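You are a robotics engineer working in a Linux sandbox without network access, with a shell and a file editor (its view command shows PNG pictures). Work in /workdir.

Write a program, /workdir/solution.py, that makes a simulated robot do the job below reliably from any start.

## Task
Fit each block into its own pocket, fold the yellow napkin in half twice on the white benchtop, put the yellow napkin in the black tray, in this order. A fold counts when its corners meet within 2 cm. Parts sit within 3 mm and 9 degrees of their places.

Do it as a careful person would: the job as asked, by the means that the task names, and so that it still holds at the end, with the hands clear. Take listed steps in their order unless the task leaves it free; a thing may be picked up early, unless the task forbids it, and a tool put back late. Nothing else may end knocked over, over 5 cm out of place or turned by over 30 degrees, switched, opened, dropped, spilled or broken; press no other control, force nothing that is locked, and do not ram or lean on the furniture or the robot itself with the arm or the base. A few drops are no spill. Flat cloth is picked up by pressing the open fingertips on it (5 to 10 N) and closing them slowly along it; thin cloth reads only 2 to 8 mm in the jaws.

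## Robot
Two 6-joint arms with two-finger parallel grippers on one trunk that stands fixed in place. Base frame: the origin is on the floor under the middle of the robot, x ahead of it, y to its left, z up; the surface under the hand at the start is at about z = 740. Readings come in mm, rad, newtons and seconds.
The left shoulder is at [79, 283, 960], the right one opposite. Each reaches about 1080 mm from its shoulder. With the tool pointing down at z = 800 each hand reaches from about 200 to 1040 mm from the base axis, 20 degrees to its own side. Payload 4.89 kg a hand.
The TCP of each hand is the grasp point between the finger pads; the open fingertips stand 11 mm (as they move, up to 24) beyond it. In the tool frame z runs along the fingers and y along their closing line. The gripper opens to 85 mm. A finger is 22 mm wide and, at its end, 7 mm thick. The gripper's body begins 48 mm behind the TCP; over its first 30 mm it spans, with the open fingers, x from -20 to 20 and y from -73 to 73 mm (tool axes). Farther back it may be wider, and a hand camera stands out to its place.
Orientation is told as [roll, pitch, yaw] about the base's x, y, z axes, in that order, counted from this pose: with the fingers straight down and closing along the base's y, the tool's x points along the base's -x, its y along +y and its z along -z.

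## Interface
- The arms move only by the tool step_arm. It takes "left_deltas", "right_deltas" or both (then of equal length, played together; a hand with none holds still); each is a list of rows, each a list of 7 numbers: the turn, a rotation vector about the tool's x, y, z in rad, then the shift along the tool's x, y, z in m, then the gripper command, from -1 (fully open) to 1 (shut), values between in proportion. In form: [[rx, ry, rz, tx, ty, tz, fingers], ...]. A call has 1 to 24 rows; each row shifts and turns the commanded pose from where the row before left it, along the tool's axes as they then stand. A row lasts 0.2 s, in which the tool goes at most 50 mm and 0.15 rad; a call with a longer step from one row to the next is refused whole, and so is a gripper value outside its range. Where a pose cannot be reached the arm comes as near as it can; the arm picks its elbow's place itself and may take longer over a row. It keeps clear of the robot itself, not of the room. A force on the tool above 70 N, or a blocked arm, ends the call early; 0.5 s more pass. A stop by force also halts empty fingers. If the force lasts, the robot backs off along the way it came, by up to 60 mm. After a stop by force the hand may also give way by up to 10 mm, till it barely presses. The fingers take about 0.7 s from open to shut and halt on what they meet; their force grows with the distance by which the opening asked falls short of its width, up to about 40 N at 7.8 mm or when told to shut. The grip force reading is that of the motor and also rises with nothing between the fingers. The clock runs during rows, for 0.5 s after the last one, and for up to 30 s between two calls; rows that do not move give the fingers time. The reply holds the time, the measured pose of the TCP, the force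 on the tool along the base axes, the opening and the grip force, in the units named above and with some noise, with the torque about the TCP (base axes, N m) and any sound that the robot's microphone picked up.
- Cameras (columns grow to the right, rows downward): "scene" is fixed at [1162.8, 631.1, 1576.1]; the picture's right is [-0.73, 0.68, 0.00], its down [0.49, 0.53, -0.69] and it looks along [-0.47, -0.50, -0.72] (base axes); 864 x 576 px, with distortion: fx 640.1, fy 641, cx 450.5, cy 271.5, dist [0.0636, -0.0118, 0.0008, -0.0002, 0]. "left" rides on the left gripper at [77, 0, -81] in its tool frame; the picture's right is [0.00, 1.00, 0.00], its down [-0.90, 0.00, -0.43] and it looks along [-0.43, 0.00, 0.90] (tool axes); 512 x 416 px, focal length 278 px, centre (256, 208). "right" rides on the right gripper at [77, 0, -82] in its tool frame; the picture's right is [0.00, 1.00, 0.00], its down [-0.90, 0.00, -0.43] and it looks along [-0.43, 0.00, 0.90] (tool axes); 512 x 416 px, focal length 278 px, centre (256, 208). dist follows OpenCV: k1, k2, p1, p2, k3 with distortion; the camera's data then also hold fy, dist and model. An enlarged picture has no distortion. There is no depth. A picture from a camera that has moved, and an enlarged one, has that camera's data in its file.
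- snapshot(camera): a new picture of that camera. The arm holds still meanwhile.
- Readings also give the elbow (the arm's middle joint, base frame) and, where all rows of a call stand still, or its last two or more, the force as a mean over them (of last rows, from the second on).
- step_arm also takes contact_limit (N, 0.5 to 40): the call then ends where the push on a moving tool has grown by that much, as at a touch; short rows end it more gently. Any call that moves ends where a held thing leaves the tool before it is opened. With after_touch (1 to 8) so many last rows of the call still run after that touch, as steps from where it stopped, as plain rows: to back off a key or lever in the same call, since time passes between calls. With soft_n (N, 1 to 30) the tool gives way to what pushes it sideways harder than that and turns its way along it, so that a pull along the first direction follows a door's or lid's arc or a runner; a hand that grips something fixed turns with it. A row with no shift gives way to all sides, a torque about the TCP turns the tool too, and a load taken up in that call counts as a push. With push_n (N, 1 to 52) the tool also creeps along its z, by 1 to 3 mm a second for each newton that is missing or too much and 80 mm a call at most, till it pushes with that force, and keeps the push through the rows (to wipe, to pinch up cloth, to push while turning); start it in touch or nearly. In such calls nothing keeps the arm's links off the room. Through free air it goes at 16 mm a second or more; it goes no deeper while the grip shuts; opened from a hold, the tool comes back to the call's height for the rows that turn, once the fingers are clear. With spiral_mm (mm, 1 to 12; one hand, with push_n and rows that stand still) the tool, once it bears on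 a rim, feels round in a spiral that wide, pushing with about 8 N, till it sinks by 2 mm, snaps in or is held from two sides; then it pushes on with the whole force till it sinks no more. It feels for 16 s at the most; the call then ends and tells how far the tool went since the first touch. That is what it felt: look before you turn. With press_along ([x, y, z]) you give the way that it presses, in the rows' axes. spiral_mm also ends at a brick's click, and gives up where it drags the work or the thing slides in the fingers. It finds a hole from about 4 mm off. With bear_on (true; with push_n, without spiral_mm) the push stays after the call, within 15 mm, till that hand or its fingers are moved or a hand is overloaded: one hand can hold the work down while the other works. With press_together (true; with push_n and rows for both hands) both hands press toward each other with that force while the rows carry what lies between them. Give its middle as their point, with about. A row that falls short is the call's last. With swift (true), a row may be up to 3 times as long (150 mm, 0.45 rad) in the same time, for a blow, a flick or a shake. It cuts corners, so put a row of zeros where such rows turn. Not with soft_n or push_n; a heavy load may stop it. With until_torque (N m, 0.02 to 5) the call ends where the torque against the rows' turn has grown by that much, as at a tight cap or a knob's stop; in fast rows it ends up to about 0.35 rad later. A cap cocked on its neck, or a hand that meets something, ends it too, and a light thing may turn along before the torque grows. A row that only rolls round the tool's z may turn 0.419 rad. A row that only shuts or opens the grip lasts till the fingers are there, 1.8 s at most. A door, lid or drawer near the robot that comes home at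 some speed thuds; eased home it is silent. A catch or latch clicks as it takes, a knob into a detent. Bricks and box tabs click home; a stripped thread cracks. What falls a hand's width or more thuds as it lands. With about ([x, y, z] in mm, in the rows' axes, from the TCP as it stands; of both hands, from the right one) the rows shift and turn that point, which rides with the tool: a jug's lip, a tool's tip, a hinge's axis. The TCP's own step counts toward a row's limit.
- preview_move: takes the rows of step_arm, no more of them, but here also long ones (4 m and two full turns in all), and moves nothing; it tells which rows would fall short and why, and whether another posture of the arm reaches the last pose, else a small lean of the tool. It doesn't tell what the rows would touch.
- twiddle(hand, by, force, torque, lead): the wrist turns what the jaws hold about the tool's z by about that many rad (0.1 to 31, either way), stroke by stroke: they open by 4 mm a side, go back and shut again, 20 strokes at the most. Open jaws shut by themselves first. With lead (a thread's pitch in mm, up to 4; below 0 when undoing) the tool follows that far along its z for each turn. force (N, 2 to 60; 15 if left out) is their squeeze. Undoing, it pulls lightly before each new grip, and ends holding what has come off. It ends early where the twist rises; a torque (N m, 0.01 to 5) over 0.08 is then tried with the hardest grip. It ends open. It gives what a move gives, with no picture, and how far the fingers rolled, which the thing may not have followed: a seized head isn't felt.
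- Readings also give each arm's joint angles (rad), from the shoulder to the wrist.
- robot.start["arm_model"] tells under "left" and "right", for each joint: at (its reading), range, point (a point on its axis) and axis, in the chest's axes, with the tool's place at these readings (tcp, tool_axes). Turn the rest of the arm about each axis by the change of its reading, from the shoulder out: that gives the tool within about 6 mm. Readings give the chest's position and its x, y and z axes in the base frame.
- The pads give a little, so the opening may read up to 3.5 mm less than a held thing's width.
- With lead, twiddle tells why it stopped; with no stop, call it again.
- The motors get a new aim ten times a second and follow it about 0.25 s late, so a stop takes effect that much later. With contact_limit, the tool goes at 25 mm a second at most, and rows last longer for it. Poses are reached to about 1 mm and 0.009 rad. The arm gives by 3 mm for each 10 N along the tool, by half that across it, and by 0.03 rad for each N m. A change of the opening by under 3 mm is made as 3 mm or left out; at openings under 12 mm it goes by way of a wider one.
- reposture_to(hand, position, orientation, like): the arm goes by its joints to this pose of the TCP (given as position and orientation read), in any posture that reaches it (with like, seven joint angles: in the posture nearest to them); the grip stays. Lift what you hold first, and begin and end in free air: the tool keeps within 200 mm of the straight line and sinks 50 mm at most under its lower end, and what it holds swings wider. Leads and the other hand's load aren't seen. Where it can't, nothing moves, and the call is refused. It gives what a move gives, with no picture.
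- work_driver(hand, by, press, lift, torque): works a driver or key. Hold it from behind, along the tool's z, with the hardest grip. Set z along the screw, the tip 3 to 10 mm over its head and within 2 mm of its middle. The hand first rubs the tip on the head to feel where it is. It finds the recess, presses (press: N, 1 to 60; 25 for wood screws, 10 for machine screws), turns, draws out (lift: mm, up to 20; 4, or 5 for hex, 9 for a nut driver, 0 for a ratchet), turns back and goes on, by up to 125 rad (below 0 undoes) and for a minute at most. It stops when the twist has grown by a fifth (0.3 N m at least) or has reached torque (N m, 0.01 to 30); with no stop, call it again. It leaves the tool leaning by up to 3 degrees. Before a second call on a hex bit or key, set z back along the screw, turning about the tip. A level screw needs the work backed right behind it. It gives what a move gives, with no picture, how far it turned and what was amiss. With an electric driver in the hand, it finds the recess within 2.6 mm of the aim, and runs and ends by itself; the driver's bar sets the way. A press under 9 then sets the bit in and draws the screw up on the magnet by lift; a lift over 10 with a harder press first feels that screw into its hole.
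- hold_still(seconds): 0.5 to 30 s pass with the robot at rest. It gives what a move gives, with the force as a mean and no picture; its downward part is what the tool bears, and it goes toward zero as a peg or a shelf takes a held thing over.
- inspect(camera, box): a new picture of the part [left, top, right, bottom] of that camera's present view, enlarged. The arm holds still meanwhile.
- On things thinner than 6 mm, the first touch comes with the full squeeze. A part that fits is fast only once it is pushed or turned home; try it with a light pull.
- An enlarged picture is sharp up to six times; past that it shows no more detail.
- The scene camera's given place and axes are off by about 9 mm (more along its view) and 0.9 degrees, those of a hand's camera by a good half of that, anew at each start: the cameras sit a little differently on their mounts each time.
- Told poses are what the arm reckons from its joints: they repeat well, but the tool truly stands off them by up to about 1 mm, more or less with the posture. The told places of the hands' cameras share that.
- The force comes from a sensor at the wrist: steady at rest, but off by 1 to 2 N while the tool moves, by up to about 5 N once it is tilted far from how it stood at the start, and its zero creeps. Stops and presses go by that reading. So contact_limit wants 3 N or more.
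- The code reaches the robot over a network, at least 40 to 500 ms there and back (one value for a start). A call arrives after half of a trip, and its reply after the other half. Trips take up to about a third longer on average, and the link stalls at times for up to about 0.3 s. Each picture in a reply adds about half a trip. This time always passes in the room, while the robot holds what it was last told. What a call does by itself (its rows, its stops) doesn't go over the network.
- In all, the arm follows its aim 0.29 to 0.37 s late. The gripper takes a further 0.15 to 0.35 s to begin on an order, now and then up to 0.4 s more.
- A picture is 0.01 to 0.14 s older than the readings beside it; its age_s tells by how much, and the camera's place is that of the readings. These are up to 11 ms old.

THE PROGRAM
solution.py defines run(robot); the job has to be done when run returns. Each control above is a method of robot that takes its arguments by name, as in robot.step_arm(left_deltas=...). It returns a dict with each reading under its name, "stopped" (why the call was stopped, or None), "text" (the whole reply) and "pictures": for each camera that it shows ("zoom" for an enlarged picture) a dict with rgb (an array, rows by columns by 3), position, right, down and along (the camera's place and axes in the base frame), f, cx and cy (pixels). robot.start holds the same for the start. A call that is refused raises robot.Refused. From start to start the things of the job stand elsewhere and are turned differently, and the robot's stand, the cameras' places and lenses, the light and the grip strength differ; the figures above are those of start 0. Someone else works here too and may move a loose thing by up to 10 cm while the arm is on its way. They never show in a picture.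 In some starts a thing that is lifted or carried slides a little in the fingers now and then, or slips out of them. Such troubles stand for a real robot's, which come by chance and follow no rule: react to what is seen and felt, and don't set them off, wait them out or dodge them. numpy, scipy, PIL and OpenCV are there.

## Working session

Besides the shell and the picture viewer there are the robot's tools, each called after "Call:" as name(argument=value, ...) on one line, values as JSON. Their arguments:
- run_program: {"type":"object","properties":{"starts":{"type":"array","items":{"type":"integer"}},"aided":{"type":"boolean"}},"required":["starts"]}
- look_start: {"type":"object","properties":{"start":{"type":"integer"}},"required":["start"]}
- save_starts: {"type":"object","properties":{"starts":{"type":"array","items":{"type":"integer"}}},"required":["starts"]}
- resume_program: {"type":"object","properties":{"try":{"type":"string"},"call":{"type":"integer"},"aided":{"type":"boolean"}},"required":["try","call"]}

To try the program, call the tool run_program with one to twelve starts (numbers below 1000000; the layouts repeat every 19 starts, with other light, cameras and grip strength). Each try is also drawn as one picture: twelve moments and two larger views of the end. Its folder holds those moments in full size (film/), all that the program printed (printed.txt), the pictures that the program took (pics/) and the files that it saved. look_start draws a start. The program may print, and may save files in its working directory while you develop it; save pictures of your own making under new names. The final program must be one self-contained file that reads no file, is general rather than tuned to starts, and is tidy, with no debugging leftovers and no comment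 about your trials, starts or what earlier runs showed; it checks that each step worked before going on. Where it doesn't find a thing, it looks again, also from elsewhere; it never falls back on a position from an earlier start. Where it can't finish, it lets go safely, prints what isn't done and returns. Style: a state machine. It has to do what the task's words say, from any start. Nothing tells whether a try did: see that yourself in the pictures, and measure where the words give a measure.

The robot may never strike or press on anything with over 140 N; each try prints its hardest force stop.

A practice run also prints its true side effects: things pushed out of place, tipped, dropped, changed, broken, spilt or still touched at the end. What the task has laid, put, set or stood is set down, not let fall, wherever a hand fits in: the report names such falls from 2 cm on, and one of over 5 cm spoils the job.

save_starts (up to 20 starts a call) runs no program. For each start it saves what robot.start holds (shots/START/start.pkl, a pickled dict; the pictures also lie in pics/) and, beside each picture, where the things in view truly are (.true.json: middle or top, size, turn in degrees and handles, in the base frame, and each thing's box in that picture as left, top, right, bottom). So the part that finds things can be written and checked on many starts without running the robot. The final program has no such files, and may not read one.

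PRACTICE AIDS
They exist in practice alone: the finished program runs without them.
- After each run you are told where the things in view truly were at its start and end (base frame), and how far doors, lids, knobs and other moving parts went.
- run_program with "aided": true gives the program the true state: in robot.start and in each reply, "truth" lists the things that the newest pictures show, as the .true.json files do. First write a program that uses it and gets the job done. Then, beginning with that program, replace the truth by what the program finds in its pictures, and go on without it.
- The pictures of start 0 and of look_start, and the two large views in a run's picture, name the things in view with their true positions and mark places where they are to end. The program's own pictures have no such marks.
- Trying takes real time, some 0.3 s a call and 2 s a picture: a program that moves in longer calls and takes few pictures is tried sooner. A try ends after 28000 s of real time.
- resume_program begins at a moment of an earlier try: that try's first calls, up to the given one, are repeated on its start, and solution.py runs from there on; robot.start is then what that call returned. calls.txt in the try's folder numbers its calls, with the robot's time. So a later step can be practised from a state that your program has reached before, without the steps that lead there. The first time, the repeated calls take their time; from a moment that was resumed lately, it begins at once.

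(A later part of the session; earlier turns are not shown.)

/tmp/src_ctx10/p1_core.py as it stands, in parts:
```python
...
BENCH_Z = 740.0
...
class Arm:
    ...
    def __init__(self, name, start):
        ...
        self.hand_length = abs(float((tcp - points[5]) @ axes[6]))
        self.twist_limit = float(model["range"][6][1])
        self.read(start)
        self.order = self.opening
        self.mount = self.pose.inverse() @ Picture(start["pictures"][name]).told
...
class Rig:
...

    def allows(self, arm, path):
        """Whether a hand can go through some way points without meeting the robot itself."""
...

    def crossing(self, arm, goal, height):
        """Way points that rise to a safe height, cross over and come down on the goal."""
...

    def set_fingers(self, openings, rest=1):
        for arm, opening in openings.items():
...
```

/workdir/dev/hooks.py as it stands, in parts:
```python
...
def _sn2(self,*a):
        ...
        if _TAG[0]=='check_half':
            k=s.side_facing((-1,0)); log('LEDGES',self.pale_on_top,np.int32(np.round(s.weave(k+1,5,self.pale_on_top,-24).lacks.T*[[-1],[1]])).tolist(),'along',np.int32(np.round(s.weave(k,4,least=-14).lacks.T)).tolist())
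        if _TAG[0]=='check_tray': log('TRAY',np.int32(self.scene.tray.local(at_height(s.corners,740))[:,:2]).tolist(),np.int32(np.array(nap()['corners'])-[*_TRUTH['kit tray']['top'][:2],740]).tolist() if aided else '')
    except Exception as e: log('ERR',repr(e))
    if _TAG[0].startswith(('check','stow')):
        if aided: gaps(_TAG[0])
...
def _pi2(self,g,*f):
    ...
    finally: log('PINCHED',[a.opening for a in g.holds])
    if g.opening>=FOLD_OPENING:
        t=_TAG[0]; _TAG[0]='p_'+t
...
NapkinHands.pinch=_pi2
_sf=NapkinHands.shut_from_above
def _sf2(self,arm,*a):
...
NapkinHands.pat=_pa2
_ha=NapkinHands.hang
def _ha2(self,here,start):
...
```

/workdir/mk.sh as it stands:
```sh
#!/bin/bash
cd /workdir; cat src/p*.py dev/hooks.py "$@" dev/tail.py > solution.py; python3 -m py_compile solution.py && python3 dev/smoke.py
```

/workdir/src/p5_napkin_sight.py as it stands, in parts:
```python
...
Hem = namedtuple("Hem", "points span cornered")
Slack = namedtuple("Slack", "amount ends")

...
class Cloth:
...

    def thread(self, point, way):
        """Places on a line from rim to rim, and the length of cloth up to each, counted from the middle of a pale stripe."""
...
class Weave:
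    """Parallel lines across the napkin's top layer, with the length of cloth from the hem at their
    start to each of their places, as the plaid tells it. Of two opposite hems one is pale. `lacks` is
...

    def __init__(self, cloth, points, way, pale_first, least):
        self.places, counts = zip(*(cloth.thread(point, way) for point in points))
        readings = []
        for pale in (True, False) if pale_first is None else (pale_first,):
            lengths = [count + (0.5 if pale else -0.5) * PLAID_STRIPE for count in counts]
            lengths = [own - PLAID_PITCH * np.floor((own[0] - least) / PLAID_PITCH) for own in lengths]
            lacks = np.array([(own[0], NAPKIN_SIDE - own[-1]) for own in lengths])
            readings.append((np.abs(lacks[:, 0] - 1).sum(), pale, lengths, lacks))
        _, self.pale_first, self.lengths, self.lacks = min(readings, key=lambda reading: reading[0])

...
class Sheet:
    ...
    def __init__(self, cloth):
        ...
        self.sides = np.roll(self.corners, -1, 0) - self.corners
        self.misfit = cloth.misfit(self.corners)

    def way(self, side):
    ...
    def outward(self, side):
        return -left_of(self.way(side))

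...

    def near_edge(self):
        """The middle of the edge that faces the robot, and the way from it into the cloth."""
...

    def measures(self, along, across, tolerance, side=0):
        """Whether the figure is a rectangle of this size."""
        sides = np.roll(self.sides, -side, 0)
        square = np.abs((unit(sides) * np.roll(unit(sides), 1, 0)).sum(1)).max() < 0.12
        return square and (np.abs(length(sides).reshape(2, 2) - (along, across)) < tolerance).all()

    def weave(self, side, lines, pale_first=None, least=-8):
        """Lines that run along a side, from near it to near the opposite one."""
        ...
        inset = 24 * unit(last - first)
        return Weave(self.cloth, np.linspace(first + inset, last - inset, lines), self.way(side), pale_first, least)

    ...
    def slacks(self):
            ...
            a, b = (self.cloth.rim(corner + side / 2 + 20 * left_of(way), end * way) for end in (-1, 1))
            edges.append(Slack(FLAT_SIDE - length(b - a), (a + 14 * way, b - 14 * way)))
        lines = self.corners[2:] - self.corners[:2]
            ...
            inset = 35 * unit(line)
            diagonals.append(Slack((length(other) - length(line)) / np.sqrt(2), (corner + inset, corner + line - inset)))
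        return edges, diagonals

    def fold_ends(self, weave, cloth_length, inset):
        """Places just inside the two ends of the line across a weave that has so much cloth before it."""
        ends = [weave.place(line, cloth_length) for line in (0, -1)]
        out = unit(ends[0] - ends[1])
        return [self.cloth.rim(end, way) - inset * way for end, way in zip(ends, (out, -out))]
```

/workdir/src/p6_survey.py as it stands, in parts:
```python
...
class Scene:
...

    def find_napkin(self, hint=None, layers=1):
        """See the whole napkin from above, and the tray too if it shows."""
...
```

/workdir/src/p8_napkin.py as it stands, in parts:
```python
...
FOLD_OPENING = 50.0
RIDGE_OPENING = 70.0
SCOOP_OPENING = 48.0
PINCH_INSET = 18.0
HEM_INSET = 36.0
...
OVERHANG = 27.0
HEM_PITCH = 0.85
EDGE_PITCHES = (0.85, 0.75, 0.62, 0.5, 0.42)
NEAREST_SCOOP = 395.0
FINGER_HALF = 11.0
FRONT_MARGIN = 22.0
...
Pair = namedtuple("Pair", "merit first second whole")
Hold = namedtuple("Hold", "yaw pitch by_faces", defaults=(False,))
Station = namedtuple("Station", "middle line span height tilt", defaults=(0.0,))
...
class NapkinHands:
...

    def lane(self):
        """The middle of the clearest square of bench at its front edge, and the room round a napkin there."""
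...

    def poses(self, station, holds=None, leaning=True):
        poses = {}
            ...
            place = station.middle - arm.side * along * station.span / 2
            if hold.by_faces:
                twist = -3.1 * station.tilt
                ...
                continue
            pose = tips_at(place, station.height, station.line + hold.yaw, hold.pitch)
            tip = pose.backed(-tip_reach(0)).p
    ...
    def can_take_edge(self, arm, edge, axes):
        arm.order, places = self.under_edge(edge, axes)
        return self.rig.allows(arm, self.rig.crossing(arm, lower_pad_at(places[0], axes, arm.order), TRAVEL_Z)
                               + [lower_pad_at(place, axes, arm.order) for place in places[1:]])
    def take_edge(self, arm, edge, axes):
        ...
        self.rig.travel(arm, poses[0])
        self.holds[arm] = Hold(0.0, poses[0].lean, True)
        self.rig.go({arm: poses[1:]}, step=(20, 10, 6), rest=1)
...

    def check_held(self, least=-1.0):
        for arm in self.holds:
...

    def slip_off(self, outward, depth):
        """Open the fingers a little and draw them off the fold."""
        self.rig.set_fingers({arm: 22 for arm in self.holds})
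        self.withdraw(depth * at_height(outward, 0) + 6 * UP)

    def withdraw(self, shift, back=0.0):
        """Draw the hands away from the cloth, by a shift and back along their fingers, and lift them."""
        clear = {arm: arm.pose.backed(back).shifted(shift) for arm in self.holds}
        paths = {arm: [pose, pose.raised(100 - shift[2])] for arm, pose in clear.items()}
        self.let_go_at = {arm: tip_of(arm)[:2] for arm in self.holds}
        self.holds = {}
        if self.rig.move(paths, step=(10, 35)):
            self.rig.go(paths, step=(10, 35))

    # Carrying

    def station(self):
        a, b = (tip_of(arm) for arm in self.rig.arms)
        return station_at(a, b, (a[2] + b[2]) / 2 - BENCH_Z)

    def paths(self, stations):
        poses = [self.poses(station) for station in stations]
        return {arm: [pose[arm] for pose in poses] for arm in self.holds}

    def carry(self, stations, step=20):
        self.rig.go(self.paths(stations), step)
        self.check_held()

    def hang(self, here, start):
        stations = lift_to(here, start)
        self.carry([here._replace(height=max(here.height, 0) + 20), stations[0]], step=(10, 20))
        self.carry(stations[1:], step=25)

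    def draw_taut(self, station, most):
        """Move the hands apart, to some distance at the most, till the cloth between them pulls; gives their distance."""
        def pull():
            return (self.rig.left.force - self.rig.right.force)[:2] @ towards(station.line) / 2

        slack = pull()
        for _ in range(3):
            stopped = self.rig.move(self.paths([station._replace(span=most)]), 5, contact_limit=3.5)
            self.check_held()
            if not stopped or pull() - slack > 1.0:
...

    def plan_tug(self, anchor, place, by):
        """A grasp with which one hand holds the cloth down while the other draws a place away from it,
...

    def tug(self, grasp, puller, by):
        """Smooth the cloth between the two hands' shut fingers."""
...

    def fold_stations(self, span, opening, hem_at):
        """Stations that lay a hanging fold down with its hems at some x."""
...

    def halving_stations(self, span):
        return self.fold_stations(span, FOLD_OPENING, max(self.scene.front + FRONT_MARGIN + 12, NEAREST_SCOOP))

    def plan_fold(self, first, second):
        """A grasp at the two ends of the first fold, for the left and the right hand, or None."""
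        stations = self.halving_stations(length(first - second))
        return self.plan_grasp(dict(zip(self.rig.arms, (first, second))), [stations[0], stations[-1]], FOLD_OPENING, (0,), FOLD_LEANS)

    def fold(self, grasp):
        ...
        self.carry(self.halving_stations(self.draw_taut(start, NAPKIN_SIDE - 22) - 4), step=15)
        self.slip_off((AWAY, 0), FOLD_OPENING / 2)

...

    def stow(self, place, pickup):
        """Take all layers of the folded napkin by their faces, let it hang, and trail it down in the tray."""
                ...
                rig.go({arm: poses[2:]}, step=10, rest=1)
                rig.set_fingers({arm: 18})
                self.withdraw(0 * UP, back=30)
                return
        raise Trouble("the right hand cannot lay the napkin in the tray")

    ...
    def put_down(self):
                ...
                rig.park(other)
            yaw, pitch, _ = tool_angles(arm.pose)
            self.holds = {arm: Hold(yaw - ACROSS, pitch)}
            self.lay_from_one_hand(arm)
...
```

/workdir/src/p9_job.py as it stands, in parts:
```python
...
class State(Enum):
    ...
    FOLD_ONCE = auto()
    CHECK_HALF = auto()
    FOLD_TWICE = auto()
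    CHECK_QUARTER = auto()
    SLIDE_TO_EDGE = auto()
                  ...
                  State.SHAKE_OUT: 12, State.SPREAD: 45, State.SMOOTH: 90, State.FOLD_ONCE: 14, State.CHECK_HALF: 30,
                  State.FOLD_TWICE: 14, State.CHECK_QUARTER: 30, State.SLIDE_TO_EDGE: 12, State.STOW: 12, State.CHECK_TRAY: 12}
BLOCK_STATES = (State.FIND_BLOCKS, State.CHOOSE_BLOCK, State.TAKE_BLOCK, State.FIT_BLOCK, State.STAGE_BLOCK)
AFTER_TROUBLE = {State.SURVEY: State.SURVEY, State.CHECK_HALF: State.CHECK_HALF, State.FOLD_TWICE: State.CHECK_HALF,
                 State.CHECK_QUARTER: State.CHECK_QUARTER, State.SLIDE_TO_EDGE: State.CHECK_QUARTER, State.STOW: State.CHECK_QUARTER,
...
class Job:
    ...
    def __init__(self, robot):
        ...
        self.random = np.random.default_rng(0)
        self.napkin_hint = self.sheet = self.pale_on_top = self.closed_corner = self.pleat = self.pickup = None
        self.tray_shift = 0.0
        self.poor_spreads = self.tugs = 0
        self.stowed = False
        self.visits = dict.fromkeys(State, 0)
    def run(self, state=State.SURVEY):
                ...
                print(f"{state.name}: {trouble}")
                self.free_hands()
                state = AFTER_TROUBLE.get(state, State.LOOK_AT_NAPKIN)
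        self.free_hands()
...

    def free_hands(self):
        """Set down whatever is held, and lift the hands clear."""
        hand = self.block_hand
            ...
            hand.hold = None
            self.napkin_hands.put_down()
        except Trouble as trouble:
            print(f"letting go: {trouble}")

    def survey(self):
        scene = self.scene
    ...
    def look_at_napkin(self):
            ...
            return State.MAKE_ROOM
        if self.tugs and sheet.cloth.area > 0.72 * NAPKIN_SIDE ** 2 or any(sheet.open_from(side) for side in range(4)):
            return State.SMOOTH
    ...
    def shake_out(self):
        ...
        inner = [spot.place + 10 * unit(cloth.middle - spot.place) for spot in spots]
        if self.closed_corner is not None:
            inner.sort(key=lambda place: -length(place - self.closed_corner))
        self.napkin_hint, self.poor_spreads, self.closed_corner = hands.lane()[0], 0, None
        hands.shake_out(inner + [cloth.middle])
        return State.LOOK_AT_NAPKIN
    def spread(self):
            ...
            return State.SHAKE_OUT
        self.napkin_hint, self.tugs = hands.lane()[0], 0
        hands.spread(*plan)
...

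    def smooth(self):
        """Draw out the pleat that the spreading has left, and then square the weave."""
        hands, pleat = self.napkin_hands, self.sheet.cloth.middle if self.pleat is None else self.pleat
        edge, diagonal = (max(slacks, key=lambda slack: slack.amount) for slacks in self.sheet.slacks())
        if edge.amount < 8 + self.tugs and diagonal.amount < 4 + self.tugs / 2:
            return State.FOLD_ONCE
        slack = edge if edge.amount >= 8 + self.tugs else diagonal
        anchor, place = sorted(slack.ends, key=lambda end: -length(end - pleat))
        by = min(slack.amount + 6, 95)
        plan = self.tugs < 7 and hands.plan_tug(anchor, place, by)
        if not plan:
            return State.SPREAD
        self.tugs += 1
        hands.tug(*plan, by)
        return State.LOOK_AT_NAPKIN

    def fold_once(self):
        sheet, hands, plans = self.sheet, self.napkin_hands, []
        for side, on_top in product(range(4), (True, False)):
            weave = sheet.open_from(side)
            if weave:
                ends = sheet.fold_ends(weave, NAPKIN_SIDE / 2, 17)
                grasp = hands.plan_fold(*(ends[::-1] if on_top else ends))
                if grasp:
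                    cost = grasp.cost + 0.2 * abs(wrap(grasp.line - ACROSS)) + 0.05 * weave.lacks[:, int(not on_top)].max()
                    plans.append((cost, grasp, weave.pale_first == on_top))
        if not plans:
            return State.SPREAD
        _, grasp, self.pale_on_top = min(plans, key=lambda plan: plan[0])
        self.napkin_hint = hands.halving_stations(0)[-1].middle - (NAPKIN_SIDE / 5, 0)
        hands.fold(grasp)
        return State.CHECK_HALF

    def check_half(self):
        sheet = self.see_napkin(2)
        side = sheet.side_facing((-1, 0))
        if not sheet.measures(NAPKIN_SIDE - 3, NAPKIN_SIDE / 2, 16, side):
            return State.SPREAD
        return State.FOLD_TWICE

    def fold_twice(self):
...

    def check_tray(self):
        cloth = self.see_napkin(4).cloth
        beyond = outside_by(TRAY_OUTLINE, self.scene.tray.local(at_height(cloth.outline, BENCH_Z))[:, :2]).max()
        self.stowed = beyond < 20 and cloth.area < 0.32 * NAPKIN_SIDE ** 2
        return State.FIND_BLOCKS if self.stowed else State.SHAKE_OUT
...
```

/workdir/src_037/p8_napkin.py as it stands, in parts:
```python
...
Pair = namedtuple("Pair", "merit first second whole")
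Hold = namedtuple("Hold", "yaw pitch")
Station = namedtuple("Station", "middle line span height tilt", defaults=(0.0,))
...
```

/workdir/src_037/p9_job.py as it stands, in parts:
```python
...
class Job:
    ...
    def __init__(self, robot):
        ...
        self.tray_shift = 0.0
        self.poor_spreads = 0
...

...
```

```bash
cd /workdir && python3 - <<'E'
exec(open('dev/ed.py').read())
e=Ed('p1')
e.span("    def allows(self, arm, path):","    def crossing(",'''    def preview(self, paths):
        """What the robot says of a move through some way points."""
        rows = {}
        for arm, path in paths.items():
            poses = [arm.pose]
            for goal in path:
                poses += arm.between(poses[-1], goal, (1 / 3, 2 / 3, 1))
            rows[arm.name + "_deltas"] = [arm.row(a, b) for a, b in zip(poses, poses[1:])]
        return self.call("preview_move", **rows)["text"]

    def allows(self, arm, path):
        """Whether a hand can go through some way points without meeting the robot itself."""
        return arm.reaches(*path) and "fall short" not in self.preview({arm: path})

''')
e.span("    def crossing(","    def set_fingers(",'''    def crossing(self, arm, goal, height=TRAVEL_Z):
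        """Way points that rise to a safe height, cross over and come down on the goal."""
        return [arm.pose.raised(max(0.0, height - arm.pose.p[2])),
                goal.raised(max(0.0, height - goal.p[2])), goal]

    def park(self, arm):
        self.travel(arm, arm.parking)

    def clear_way(self, paths):
        """Whether the arms keep apart along these way points."""
        here, gap = {arm: arm.pose for arm in paths}, np.inf
        for goals in zip(*paths.values()):
            legs = {arm: arm.between(here[arm], goal, (0.25, 0.5, 0.75, 1)) for arm, goal in zip(paths, goals)}
            gap = min(gap, *(self.arm_gap(dict(zip(legs, poses))) for poses in zip(*legs.values())))
            here = dict(zip(paths, goals))
        return gap > 200 or gap > 5 and "other arm" not in self.preview(paths)

    def travel(self, arm, goal, height=TRAVEL_Z):
        """Take one hand to a pose over everything on the bench; the other one makes way if it has to."""
        path = self.crossing(arm, goal, height)
        if not self.clear_way({arm: path}):
            other = self.other(arm)
            aside = self.crossing(other, other.pose.shifted((0, other.side * 200, 0)), BENCH_Z + 100)
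            self.move({other: aside + [other.parking]})
        self.go({arm: path}, rest=1)

    def travel_both(self, goals):
        """Take both hands to their poses: together, or else each from its own side, one after the other."""
        direct = {arm: self.crossing(arm, goal) for arm, goal in goals.items()}
        beside = {arm: self.crossing(arm, goal.shifted((0, arm.side * 200, 0))) for arm, goal in goals.items()}
        in_turn = [{arm: beside[arm] + [goal if arm is first else beside[arm][-1], goal] for arm, goal in goals.items()}
                   for first in self.arms]
        self.go(next((paths for paths in [direct] + in_turn if self.clear_way(paths)), direct))

''')
e.rep("""        self.twist_limit = float(model["range"][6][1])
""","""        self.twist_limit = float(model["range"][6][1])
        self.parking = tool_pose((380, self.side * 540, 1050))
""")
e.save()

e=Ed('p5')
e.rep('''    def thread(self, point, way):''','''    def end(self, point, way):
        """The middle of the edge at which a folded napkin ends along a way from a point, and that edge's outward normal."""
        for _ in range(2):
            across, inside = left_of(way), self.rim(point, way) - 30 * way
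            point = (self.rim(inside, across) + self.rim(inside, -across)) / 2
            rims = np.array([self.rim(point + offset * across, way) for offset in (-64, -48, -32, 32, 48, 64)])
            way = left_of(unit(rims[:3].mean(0) - rims[3:].mean(0)))
        return rims.mean(0), way

    def plaid_drift(self, places, way):
        """How far along a way the stripes that cross it drift from the first of some places to the last."""
        run = np.linspace(-1.5, 1.5, 41) * PLAID_PITCH
        band = np.linspace(-0.5, 0.5, 12, endpoint=False)[:, None] * PLAID_PITCH * left_of(way)
        profiles = self.plan.read(self.yellow, places[:, None, None] + run[:, None, None] * way + band).mean(2)
        window = np.hanning(len(run))
        profiles = profiles - (profiles @ window)[:, None] / window.sum()
        phase = np.unwrap(np.angle(profiles @ (window * np.exp(2j * np.pi * run / PLAID_PITCH))))
        return (phase[-1] - phase[0]) * PLAID_PITCH / (2 * np.pi)

    def thread(self, point, way):''')
e.span("    def near_edge(self):","    def measures(",'''    def end(self, direction):
        """The middle and the outward normal of the edge that faces most nearly in a direction."""
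        return self.cloth.end(self.middle, self.outward(self.side_facing(direction)))

    def mismatch(self, hems):
        """By how much the corners of a halved napkin miss each other. The hidden half mirrors the one on top,
        so that is twice as much as the plaid slants against the crease; `hems` is the side opposite to it."""
        along = -unit(self.sides[(hems + 2) % 4])
        across = left_of(along)
        slid = np.mean([self.cloth.plaid_drift(self.middle + run * along + np.linspace(62, -62, 4)[:, None] * across, along)
                        for run in (-112, 112)])
        turned = self.cloth.plaid_drift(self.middle + 25 * across + np.linspace(-145, 145, 6)[:, None] * along, across)
        return 2 * np.hypot(slid * NAPKIN_SIDE / 2 / 124, turned * NAPKIN_SIDE / 290)

''')
e.rep("        self.misfit = cloth.misfit(self.corners)\n","        self.middle = self.corners.mean(0)\n        self.misfit = cloth.misfit(self.corners)\n")
e.rep('''    def measures(self, along, across, tolerance, side=0):
        """Whether the figure is a rectangle of this size."""''','''    def measures(self, along, across, tolerance, side=0, skew=0.12):
        """Whether the figure is a rectangle of this size."""''')
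e.rep(".sum(1)).max() < 0.12",".sum(1)).max() < skew")
e.rep('''    def weave(self, side, lines, pale_first=None, least=-8):''','''    def nearly_flat(self):
        """Whether no more than pleats or flaps at its edges keep the napkin from lying open."""
        return (self.cloth.area > 0.66 * NAPKIN_SIDE ** 2 and self.misfit < 28 and self.measures(292, 292, 58, skew=0.2)
                and any(hem.span > 200 and any(hem.cornered) for hem in self.cloth.hems))

    def weave(self, side, lines):''')
e.rep("self.way(side), pale_first, least)","self.way(side))")
e.rep("def __init__(self, cloth, points, way, pale_first, least):","def __init__(self, cloth, points, way):")
e.rep("for pale in (True, False) if pale_first is None else (pale_first,):","for pale in (True, False):")
e.rep("np.floor((own[0] - least) / PLAID_PITCH)","np.floor((own[0] + 8) / PLAID_PITCH)")
e.rep("readings.append((np.abs(lacks[:, 0] - 1).sum(), pale, lengths, lacks))","readings.append((np.abs(lacks[:, 0] - 1).sum(), lengths, lacks))")
e.rep("_, self.pale_first, self.lengths, self.lacks =","_, self.lengths, self.lacks =")
e.rep("""line's start and end; below zero, a lower layer sticks out.\"\"\"""","""line's start and end.\"\"\"""")
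e.rep("Parallel lines across the napkin's top layer,","Parallel lines across the napkin,")
e.rep('Slack = namedtuple("Slack", "amount ends")','Slack = namedtuple("Slack", "amount ends way")')
e.rep("(a + 14 * way, b - 14 * way)))","np.array([a + 14 * way, b - 14 * way]), way))")
e.rep("(corner + inset, corner + line - inset)))","np.array([corner + inset, corner + line - inset]), unit(line)))")
e.rep('''    def fold_ends(self, weave, cloth_length, inset):
        """Places just inside the two ends of the line across a weave that has so much cloth before it."""
        ends = [weave.place(line, cloth_length) for line in (0, -1)]''','''    def fold_ends(self, weave):
        """Places just inside the two ends of the line across a weave that has half of the cloth before it."""
        ends = [weave.place(line, NAPKIN_SIDE / 2) for line in (0, -1)]''')
e.rep("self.cloth.rim(end, way) - inset * way","self.cloth.rim(end, way) - 17 * way")
e.save()

e=Ed('p6')
e.rep('''    def find_napkin(self, hint=None, layers=1):''','''    def find_napkin_end(self, guess, way):
        """The middle and the outward normal of the halved napkin's far end, seen while the other hand holds the near end up."""
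        box = np.array([guess - (150, 130), guess + (80, 130)])
        for aside in (50, 130, 210):
            pose = self.arm.drawn_in(self.arm.facing(at_height(guess + (-30, aside), BENCH_Z), 430, SIDEWAYS))
            if self.rig.clear_way({self.arm: self.rig.crossing(self.arm, pose)}):
                cloth = self.spot_napkin(*self.look_from(pose, prism(box, BENCH_Z, BENCH_Z + 10)), Plan(*box, 1.25), 2)
                if cloth:
                    self.rig.park(self.arm)
                    return cloth.end(guess - 60 * way, way)
        raise Trouble("the far end of the halved napkin does not show")

    def find_napkin(self, hint=None, layers=1):''')
e.save()

e=Ed('p8')
e.span("RIDGE_OPENING = 70.0","PINCH_INSET = 18.0","SLIDE_OPENING = 76.0\n")
e.rep("HEM_PITCH = 0.85\n","")
e.rep("NEAREST_SCOOP = 395.0\n","GRIP_DEPTH = 24.0\nLAYING_PITCH = 0.6\nHALF_LENGTH = 334.0\n")
e.rep('Hold = namedtuple("Hold", "yaw pitch by_faces", defaults=(False,))','Hold = namedtuple("Hold", "yaw pitch")')
e.span("            if hold.by_faces:","            pose = tips_at(place, station.height","")
e.span("    def lane(self):","    def poses(",'''    def room_at(self, places, half):
        """The room between the things on the bench and a rectangle of cloth at each of some places."""
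        return (np.abs(places[:, None] - self.scene.obstacles()[:, :2]) - half).max(2).min(1)

    def lane(self):
        """The middle of the clearest square of bench at its front edge, and the room round a napkin there."""
        x = self.scene.front + FRONT_MARGIN + NAPKIN_SIDE / 2
        places = np.array([(x, y) for y in np.arange(-300, 120, 2.0)])
        room = self.room_at(places, NAPKIN_SIDE / 2)
        best = (np.minimum(room, 30) - 0.04 * np.abs(places[:, 1])).argmax()
        return places[best], room[best]

    def turning_place(self, near):
        """A place at which the halved napkin has room to be turned round on the bench."""
        radius, front = np.hypot(NAPKIN_SIDE / 2, NAPKIN_SIDE / 4), self.scene.front
        places = np.array([(front + x, y) for x in (160, 170, 180, 190) for y in np.arange(-300, 160, 4.0)])
        room = length(places[:, None] - self.scene.obstacles()[:, :2]).min(1) - radius
        return places[(np.minimum(room, 6) + 0.3 * places[:, 0] - 0.02 * np.abs(places[:, 1] - near[1])).argmax()]

''')
e.rep("self.rig.crossing(arm, lower_pad_at(places[0], axes, arm.order), TRAVEL_Z)","self.rig.crossing(arm, lower_pad_at(places[0], axes, arm.order))")
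e.span("        self.holds[arm] = Hold(0.0, poses[0].lean, True)","    def check_held(",'''        self.holds[arm] = Hold(0.0, poses[0].lean)
        self.rig.go({arm: poses[1:]}, step=(20, 10, 6), rest=1)
        orders = (*np.linspace(arm.order, 13, int(arm.order / 8)), 0)
        poses = [lower_pad_at(places[-1], axes, max(order, 4)) for order in orders]
        rows = []
        for arm.order, a, b in zip(orders[1:], poses, poses[1:]):
            rows.append(arm.row(a, b))
        self.rig.play({arm: rows + [arm.still()] * 2})

    def let_edge_go(self, arm):
        self.rig.set_fingers({arm: 18})
        self.withdraw(0 * UP, back=30)

''')
e.span("    def slip_off(self, outward, depth):","    def withdraw(","")
e.span("    def plan_tug(","    def tug(",'''    def plan_tug(self, ends, by):
        """A grasp with which one hand holds the cloth down at one of two places while the other draws
        the other place away from it, the last one if there is room; and that other hand. Or None."""
        plans = []
        for backward, puller, reach in product((0, 1), self.rig.arms, (1.0, 0.6)):
            anchor, place = ends[::-1] if backward else ends
            way = unit(place - anchor)
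            end = place + by * way
            cramped = min(end[0] - self.scene.front, self.room_at(end[None], 0)[0]) < 20
            places = {puller: place, self.rig.other(puller): place + max(reach * length(place - anchor), 150) * -way}
            left, right = (places[arm] + (arm is puller) * by * way for arm in self.rig.arms)
            grasp = self.plan_grasp(places, [station_at(left, right, 99), station_at(left, right)], 0.0, (0, 0.8, -0.8, 1.57, -1.57), ANY_LEAN)
            if grasp:
                plans.append((grasp.cost + abs(grasp.holds[puller].pitch) + 3 * (1 - reach) + 2 * backward + 5 * cramped, grasp, puller))
        return min(plans, key=lambda plan: plan[0])[1:] if plans else None

''')
e.span("    def fold_stations(","    def plan_fold(",'''    def halving_stations(self, span):
        """Stations that lay the hanging halves down with their hems near the bench's front edge."""
        drop = (NAPKIN_SIDE - FOLD_OPENING) / 2 + 5
        end = np.array([self.scene.front + FRONT_MARGIN + 12 + drop, self.lane()[0][1]])
        return self.trail(Station(end, ACROSS, span, 12, -0.45), drop, AWAY)

''')
e.span("        self.slip_off((AWAY, 0), FOLD_OPENING / 2)","    def stow(",'''        self.rig.set_fingers({arm: 22 for arm in self.holds})
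        self.withdraw(np.array([FOLD_OPENING / 2, 0, 6]))

    def slide(self, place, angle, goal, turning_at=None):
        """Press on the folded napkin at a place and slide it to a goal, turning it by an angle on the way or at a certain place."""
        arm, stops = self.rig.right, [(*place, 0), (*goal, angle)]
        if turning_at is not None:
            stops[1:1] = [(*turning_at, 0), (*turning_at, angle)]
        grasp = Grasp(0.0, {arm: place}, np.copysign(np.pi / 2, angle) - angle, {arm: Hold(0.0, 0.0)}, SLIDE_OPENING)
        pressing = self.press(self.approach(grasp), 9)
        poses = [arm.pose]
        for a, b in zip(np.array(stops), np.array(stops[1:])):
            count = int(max(length((b - a)[:2]) / 8, abs((b - a)[2]) / 0.09)) + 2
            poses += [Frame(arm.pose.p + at_height(step[:2] - place, 0), turn(1.03 * step[2]) @ arm.pose.R) for step in np.linspace(a, b, count)[1:]]
        self.rig.play({arm: [arm.row(a, b) for a, b in zip(poses, poses[1:])] + [arm.still()]}, **pressing)
        self.withdraw(20 * UP)

    def plan_pickup(self, y, depth, corners=(False,)):
        """Where and how the right hand can take the edge of a folded napkin of some depth once it overhangs the bench:
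        from the robot's side, or, if the robot's stand leaves no room for that, along the edge at its corner."""
        x = self.scene.front - OVERHANG
        middles = np.array([(x + depth / 2, y + aside) for aside in (0, 40, -40, 80, 120)])
        roomy = middles[self.room_at(middles, (depth / 2 + 40, NAPKIN_SIDE / 4)) > 15]
        for at_corner, pitch, (_, y), twist in product(corners, EDGE_PITCHES, roomy, (0, np.pi)):
            axes = pitched(towards(ACROSS * at_corner), pitch, twist)
            if self.can_take_edge(self.rig.right, np.array([x + 12 * at_corner, y + NAPKIN_SIDE / 4 * at_corner]), axes):
                return Pickup(np.array([x, y]), axes, at_corner)
        raise Trouble("the right hand cannot get under the folded napkin's edge")

    def fold_over(self, sheet, pickup):
        """Take the halved napkin's overhanging end by its faces, draw the napkin back till its far end is within reach, and lay one end on the other."""
        rig, arm = self.rig, self.rig.right
        (near, outward), (far, way) = sheet.end((-1, 0)), sheet.end((1, 0))
        along = unit(far - near)
        self.take_edge(arm, far - HALF_LENGTH * along, turn(heading(-outward)) @ pickup.axes)
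        self.check_held(least=1.0)
        pitch = arm.pose.lean

        def pose_at(way, run, height, lean):
            end = Frame(at_height(far, BENCH_Z), turn(heading(way)))
            return end @ Frame((run, 0, height), turn(0, pitch - lean) @ pickup.axes).backed(tip_reach(0))

        back = next((back for back in (0, 30, 60, 90, 110)
                     if arm.reaches(pose_at(along, -GRIP_DEPTH - back, 20, -LAYING_PITCH).backed(30), margin=10)), 130)
        rig.go({arm: [pose_at(along, -305 - 0.3 * back, 55, min(pitch, 0.7)), pose_at(along, -258 - back, 107, min(pitch, 0.5))]}, step=10, rest=1)
        far, way = self.scene.find_napkin_end(far - back * along, along)
        self.check_held(least=1.0)
        arc = [(-215, 130, 0.25), (-168, 135, 0), (-105, 110, -0.4 * LAYING_PITCH), (-55, 60, -0.8 * LAYING_PITCH), (-GRIP_DEPTH, 20, -LAYING_PITCH)]
        rig.go({arm: [pose_at(way, *point) for point in arc]}, step=10, rest=1)
        self.let_edge_go(arm)

''')
e.rep("""                rig.set_fingers({arm: 18})
                self.withdraw(0 * UP, back=30)
                return
""","""                self.let_edge_go(arm)
                return
""")
e.rep("""            yaw, pitch, _ = tool_angles(arm.pose)
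            self.holds = {arm: Hold(yaw - ACROSS, pitch)}""","""            yaw, pitch, _ = tool_angles(arm.pose)
            self.holds = {arm: Hold(yaw - ACROSS, pitch)}""")
e.save()

e=Ed('p9')
e.rep("    CHECK_HALF = auto()\n","    CHECK_HALF = auto()\n    TURN_HALF = auto()\n")
e.rep("State.FOLD_TWICE: 14, State.CHECK_QUARTER: 30,","State.TURN_HALF: 20, State.FOLD_TWICE: 20, State.CHECK_QUARTER: 30,\n                 ")
e.rep("State.CHECK_HALF: State.CHECK_HALF, State.FOLD_TWICE","State.CHECK_HALF: State.CHECK_HALF, State.TURN_HALF: State.CHECK_HALF,\n                 State.FOLD_TWICE")
e.rep("self.napkin_hint = self.sheet = self.pale_on_top = self.closed_corner = self.pleat = self.pickup = None","self.napkin_hint = self.sheet = self.hems_way = self.pleat = self.pickup = None")
e.rep("        self.poor_spreads = self.tugs = 0\n","        self.poor_spreads = 0\n        self.tugs, self.flap_ways = [], []\n")
e.rep("        self.free_hands()\n        self.report(state)","        self.free_hands(for_good=True)\n        self.report(state)")
e.rep('''    def free_hands(self):
        """Set down whatever is held, and lift the hands clear."""''','''    def free_hands(self, for_good=False):
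        """Set down whatever is held, and lift the hands clear."""''')
e.rep("            self.napkin_hands.put_down()\n","            self.napkin_hands.put_down()\n            if for_good:\n                for arm in self.rig.arms:\n                    self.rig.park(arm)\n")
e.rep("if self.tugs and sheet.cloth.area > 0.72 * NAPKIN_SIDE ** 2 or any(sheet.open_from(side) for side in range(4)):","if sheet.nearly_flat() or self.tugs and sheet.cloth.area > 0.66 * NAPKIN_SIDE ** 2:")
e.span("        if self.closed_corner is not None:","        hands.shake_out(",'''        if self.hems_way is not None:
            inner.sort(key=lambda place: -place @ (self.hems_way + left_of(self.hems_way) * self.ends_side))
        self.napkin_hint, self.poor_spreads, self.hems_way, self.tugs = hands.lane()[0], 0, None, []
''')
e.rep("(self.hems_way + left_of(self.hems_way) * self.ends_side)","(self.hems_way - left_of(self.hems_way))")
e.rep("self.napkin_hint, self.tugs = hands.lane()[0], 0","self.napkin_hint, self.hems_way, self.tugs, self.flap_ways = hands.lane()[0], None, [], []")
e.span("    def smooth(self):","    def check_tray(self):",'''    def smooth(self):
        """Draw out the pleats that the spreading has left, and then square the weave. A flap doesn't yield to that: it takes a new spreading."""
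        hands, pleat = self.napkin_hands, self.sheet.middle if self.pleat is None else self.pleat
        edges, diagonals = self.sheet.slacks()
        for last in self.tugs[-1:]:
            same = min(edges + diagonals, key=lambda slack: length(slack.ends.mean(0) - last.ends.mean(0)) - 200 * abs(slack.way @ last.way))
            if last.amount > 14 and same.amount > 0.8 * last.amount:
                self.flap_ways.append(last.way)
        edge, diagonal = (max(slacks, key=lambda slack: slack.amount) for slacks in (edges, diagonals))
        due = [slack for slack in edges if slack.amount >= 8 + len(self.tugs)]
        if not due and diagonal.amount < 4 + len(self.tugs) / 2:
            return State.FOLD_ONCE
        due = [slack for slack in due or [diagonal] if all(abs(slack.way @ way) < 0.9 for way in self.flap_ways)]
        if not due or len(self.tugs) >= 8:
            return State.FOLD_ONCE if edge.amount < 16 and diagonal.amount < 9 else State.SPREAD
        slack = max(due, key=lambda slack: slack.amount)
        by = min(slack.amount + 6, 105)
        self.tugs.append(slack)
        plan = hands.plan_tug(sorted(slack.ends, key=lambda end: -length(end - pleat)), by)
        if not plan:
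            return State.SPREAD
        hands.tug(*plan, by)
        return State.LOOK_AT_NAPKIN

    def fold_once(self):
        sheet, hands, plans = self.sheet, self.napkin_hands, []
        for side, on_top in product(range(4), (True, False)):
            weave = sheet.open_from(side)
            if weave:
                ends = sheet.fold_ends(weave)
                grasp = hands.plan_fold(*(ends[::-1] if on_top else ends))
                if grasp:
                    cost = grasp.cost + 0.2 * abs(wrap(grasp.line - ACROSS)) + 0.05 * weave.lacks[:, int(not on_top)].max()
                    plans.append((cost, grasp))
        if not plans:
            return State.SPREAD
        self.napkin_hint, self.hems_way = hands.halving_stations(0)[-1].middle - (NAPKIN_SIDE / 5, 0), towards(np.pi)
        hands.fold(min(plans, key=lambda plan: plan[0])[1])
        return State.CHECK_HALF

    def see_folded(self, layers):
        """See the folded napkin; gives the side at which its hems lie on each other."""
        side = self.see_napkin(layers).side_facing(self.hems_way)
        self.hems_way = self.sheet.outward(side)
        return side

    def check_half(self):
        hems = self.see_folded(2)
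        patience = self.visits[State.FOLD_ONCE] // 3
        neat = self.sheet.measures(HALF_LENGTH, HALF_LENGTH / 2 - 2, (11 + patience, 7 + patience), hems) and self.sheet.misfit < 11
        return State.TURN_HALF if neat and self.sheet.mismatch(hems) < 11 + 2 * patience else State.SPREAD

    def bring_to_edge(self, outward, depth, corners=(False,)):
        """Slide the folded napkin till the edge that now faces some way overhangs the bench's front."""
        sheet, hands = self.sheet, self.napkin_hands
        self.rig.park(self.rig.left)
        self.pickup = hands.plan_pickup(sheet.middle[1], depth, corners)
        edge, outward = sheet.end(outward)
        angle, inset = wrap(-heading(-outward)), depth / 2
        self.napkin_hint, self.hems_way = self.pickup.place + (inset, 0), turn(angle)[:2, :2] @ self.hems_way
        swings = depth > NAPKIN_SIDE / 2 and abs(angle) > 0.3
        hands.slide(edge - inset * outward, angle, self.napkin_hint, hands.turning_place(sheet.middle) if swings else None)

    def turn_half(self):
        self.bring_to_edge(left_of(self.hems_way), HALF_LENGTH)
        return State.FOLD_TWICE

    def fold_twice(self):
        hems = self.see_folded(2)
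        if not self.sheet.measures(HALF_LENGTH, HALF_LENGTH / 2, 20, hems):
            return State.SPREAD
        far, way = self.sheet.end((1, 0))
        if abs(far[0] - HALF_LENGTH - self.pickup.place[0]) > 6 or abs(way[1]) > 0.12:
            return State.TURN_HALF
        self.rig.park(self.rig.left)
        self.napkin_hint = self.sheet.middle
        self.napkin_hands.fold_over(self.sheet, self.pickup)
        return State.CHECK_QUARTER

    def check_quarter(self):
        self.see_folded(4)
        patience = self.visits[State.FOLD_ONCE] // 3
        neat = self.sheet.measures(HALF_LENGTH / 2 - 2, HALF_LENGTH / 2 - 2, 11 + patience) and self.sheet.misfit < 11 + patience
        return State.SLIDE_TO_EDGE if neat else State.SHAKE_OUT

    def slide_to_edge(self):
        if self.tray_shift:
            self.rig.park(self.rig.left)
            self.napkin_hands.shift_tray(-self.tray_shift)
            self.tray_shift = 0.0
        self.bring_to_edge(self.hems_way, HALF_LENGTH / 2, (False, True))
        return State.STOW

    def stow(self):
        self.see_folded(4)
        edge, outward = self.sheet.end(self.hems_way)
        if abs(edge[0] - self.pickup.place[0]) > 8 or abs(outward[1]) > 0.15:
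            return State.SLIDE_TO_EDGE
        if self.pickup.at_corner:
            edge = self.sheet.cloth.rim(edge - 12 * outward, -left_of(outward))
        self.rig.park(self.rig.left)
        self.napkin_hands.stow(edge, self.pickup)
        self.napkin_hint = self.scene.tray.p[:2]
        return State.CHECK_TRAY

''')
e.rep("cloth = self.see_napkin(4).cloth\n","cloth = self.see_napkin(4).cloth\n")
e.rep("self.stowed = beyond < 20 and cloth.area < 0.32 * NAPKIN_SIDE ** 2","self.stowed = beyond < 5 and self.sheet.measures(HALF_LENGTH / 2, HALF_LENGTH / 2, 18, skew=0.2)")
e.save()

s=open('dev/hooks.py').read()
s=s.replace("""            k=s.side_facing((-1,0)); log('LEDGES',self.pale_on_top,np.int32(np.round(s.weave(k+1,5,self.pale_on_top,-24).lacks.T*[[-1],[1]])).tolist(),'along',np.int32(np.round(s.weave(k,4,least=-14).lacks.T)).tolist())""","""            log('MISMATCH %.1f'%s.mismatch(s.side_facing(self.hems_way)))""")
s=s.replace("if _TAG[0].startswith(('check','stow')):","if _TAG[0].startswith(('check','stow','fold_tw')):")
a=s.index("_sf=NapkinHands.shut_from_above"); b=s.index("_ha=NapkinHands.hang")
s=s[:a]+'''_sf=NapkinHands.take_edge
def _sf2(self,arm,*a):
    _sf(self,arm,*a); log('FACES',arm.name,arm.opening,'pitch %.2f'%arm.pose.lean)
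    t=_TAG[0]; _TAG[0]='g_'+t; self.rig.view(arm); _TAG[0]=t
NapkinHands.take_edge=_sf2
'''+s[b:]
s=s.replace("    if g.opening>=FOLD_OPENING:","    if False:")
open('dev/hooks.py','w').write(s)
E
grep -n "def turn(" -A3 src/p1_core.py; grep -n "TRAVEL_Z\|travel_both" src/p[2-9]*.py | cut -c1-150
cat > dev/lay.py <<'E'
exec(open('dev/common.py').read())
exec(''.join(open(f).read() for f in sorted(glob.glob('src/p[6-9]*.py'))))
import pickle,json
for k in range(19):
    st=pickle.load(open(f'shots/{k}/start.pkl','rb'))
    class R: start=st
    T={}
    for f in glob.glob(f'shots/{k}/**/*.true.json',recursive=True):
        j=json.load(open(f))
        for t in (j if isinstance(j,list) else j.get('things',j.get('truth',[]))): T[t['name']]=t
    job=Job(R); S,H=job.scene,job.napkin_hands; b=T['block board']; tr=(T.get('kit tray') or T['black tray']); tp=tr.get('top') or tr['centre']
    S.board=Frame([*b['centre'][:2],760],turn(np.radians(b['yaw']))); S.tray=Frame([*tp[:2],740]); S.front=tp[0]-195; S.seated=set(SHAPES)
    room=H.lane()[1]
    if room<8: S.tray=S.tray.shifted((0,-min(42.0,2*(16-room)),0))
    m,room=H.lane(); p=H.turning_place(m); r=length(p-S.obstacles()[:,:2]).min()-187
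    g=H.plan_fold(m+(0,150),m-(0,150))
    mids=np.array([(S.front+140,m[1]+a) for a in (0,40,-40,80,120)])
    print(k,'front',S.front,'lane',m[1],'room %.0f'%room,'turn',(p-(S.front,0)).tolist(),'room %.0f'%r,'fold',g and round(g.cost,2),'ys',mids[H.room_at(mids,(207,85))>15][:,1].tolist())
E
python3 dev/lay.py
```

```text
56:def turn(yaw=0.0, pitch=0.0, roll=0.0):
57-    cy, sy, cp, sp, cr, sr = (f(a) for a in (yaw, pitch, roll) for f in (np.cos, np.sin))
58-    return np.array([[cy * cp, cy * sp * sr - sy * cr, cy * sp * cr + sy * sr],
59-                     [sy * cp, sy * sp * sr + cy * cr, sy * sp * cr - cy * sr],
src/p8_napkin.py:216:            rig.travel_both({arm: pose.raised(70) for arm, pose in poses.items()})
0 front 575.0 lane -76.0 room 10 turn [190.0, -72.0] room -5 fold 0.0 ys [-76.0, -36.0, -116.0, 4.0]
1 front 425.0 lane -24.0 room 31 turn [190.0, -24.0] room 54 fold 0.0 ys [-24.0, 16.0, -64.0, 56.0]
2 front 475.0 lane -76.0 room 11 turn [190.0, -60.0] room 10 fold 0.0 ys [-76.0, -36.0, -116.0, 4.0]
3 front 475.0 lane -132.0 room 31 turn [190.0, -132.0] room 25 fold 0.0 ys [-132.0, -92.0, -172.0, -52.0]
4 front 425.0 lane 0.0 room 10 turn [190.0, -4.0] room 10 fold 0.0 ys [0.0, 40.0, -40.0, 80.0, 120.0]
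5 front 225.0 lane 0.0 room 40 turn [190.0, 0.0] room 42 fold 0.0 ys [0.0, 40.0, -40.0, 80.0, 120.0]
6 front 525.0 lane -52.0 room 13 turn [190.0, -40.0] room 10 fold 0.0 ys [-52.0, -12.0, -92.0, 28.0]
7 front 475.0 lane -132.0 room 5 turn [190.0, -124.0] room -4 fold 0.0 ys [-132.0, -92.0, -172.0]
8 front 275.0 lane -154.0 room 30 turn [190.0, -156.0] room 22 fold 0.0 ys [-154.0, -114.0, -194.0, -74.0]
9 front 425.0 lane -30.0 room 14 turn [190.0, -16.0] room 12 fold 0.0 ys [-30.0, 10.0, -70.0, 50.0]
10 front 425.0 lane -26.0 room 10 turn [190.0, -8.0] room 12 fold 0.0 ys [-26.0, 14.0, -66.0]
11 front 575.0 lane -18.0 room 27 turn [190.0, -16.0] room 12 fold 0.0 ys [-18.0, 22.0, -58.0, 62.0]
12 front 475.0 lane -66.0 room 30 turn [190.0, -68.0] room 84 fold 0.0 ys [-66.0, -26.0, -106.0, 14.0, 54.0]
13 front 375.0 lane -64.0 room 13 turn [190.0, -48.0] room 12 fold 0.0 ys [-64.0, -24.0, -104.0, 16.0]
14 front 575.0 lane -120.0 room 31 turn [190.0, -120.0] room 14 fold 0.15 ys [-120.0, -80.0, -160.0, -40.0]
15 front 575.0 lane -222.0 room 9 turn [190.0, -204.0] room 10 fold 0.6 ys [-222.0, -182.0, -262.0, -142.0]
16 front 575.0 lane -76.0 room 17 turn [190.0, -68.0] room 10 fold 0.0 ys [-76.0, -36.0, -116.0, 4.0]
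17 front 475.0 lane -134.0 room 11 turn [190.0, -116.0] room 12 fold 0.0 ys [-134.0, -94.0, -174.0, -54.0]
18 front 475.0 lane -38.0 room 31 turn [190.0, -40.0] room 64 fold 0.0 ys [-38.0, 2.0, -78.0, 42.0]
```

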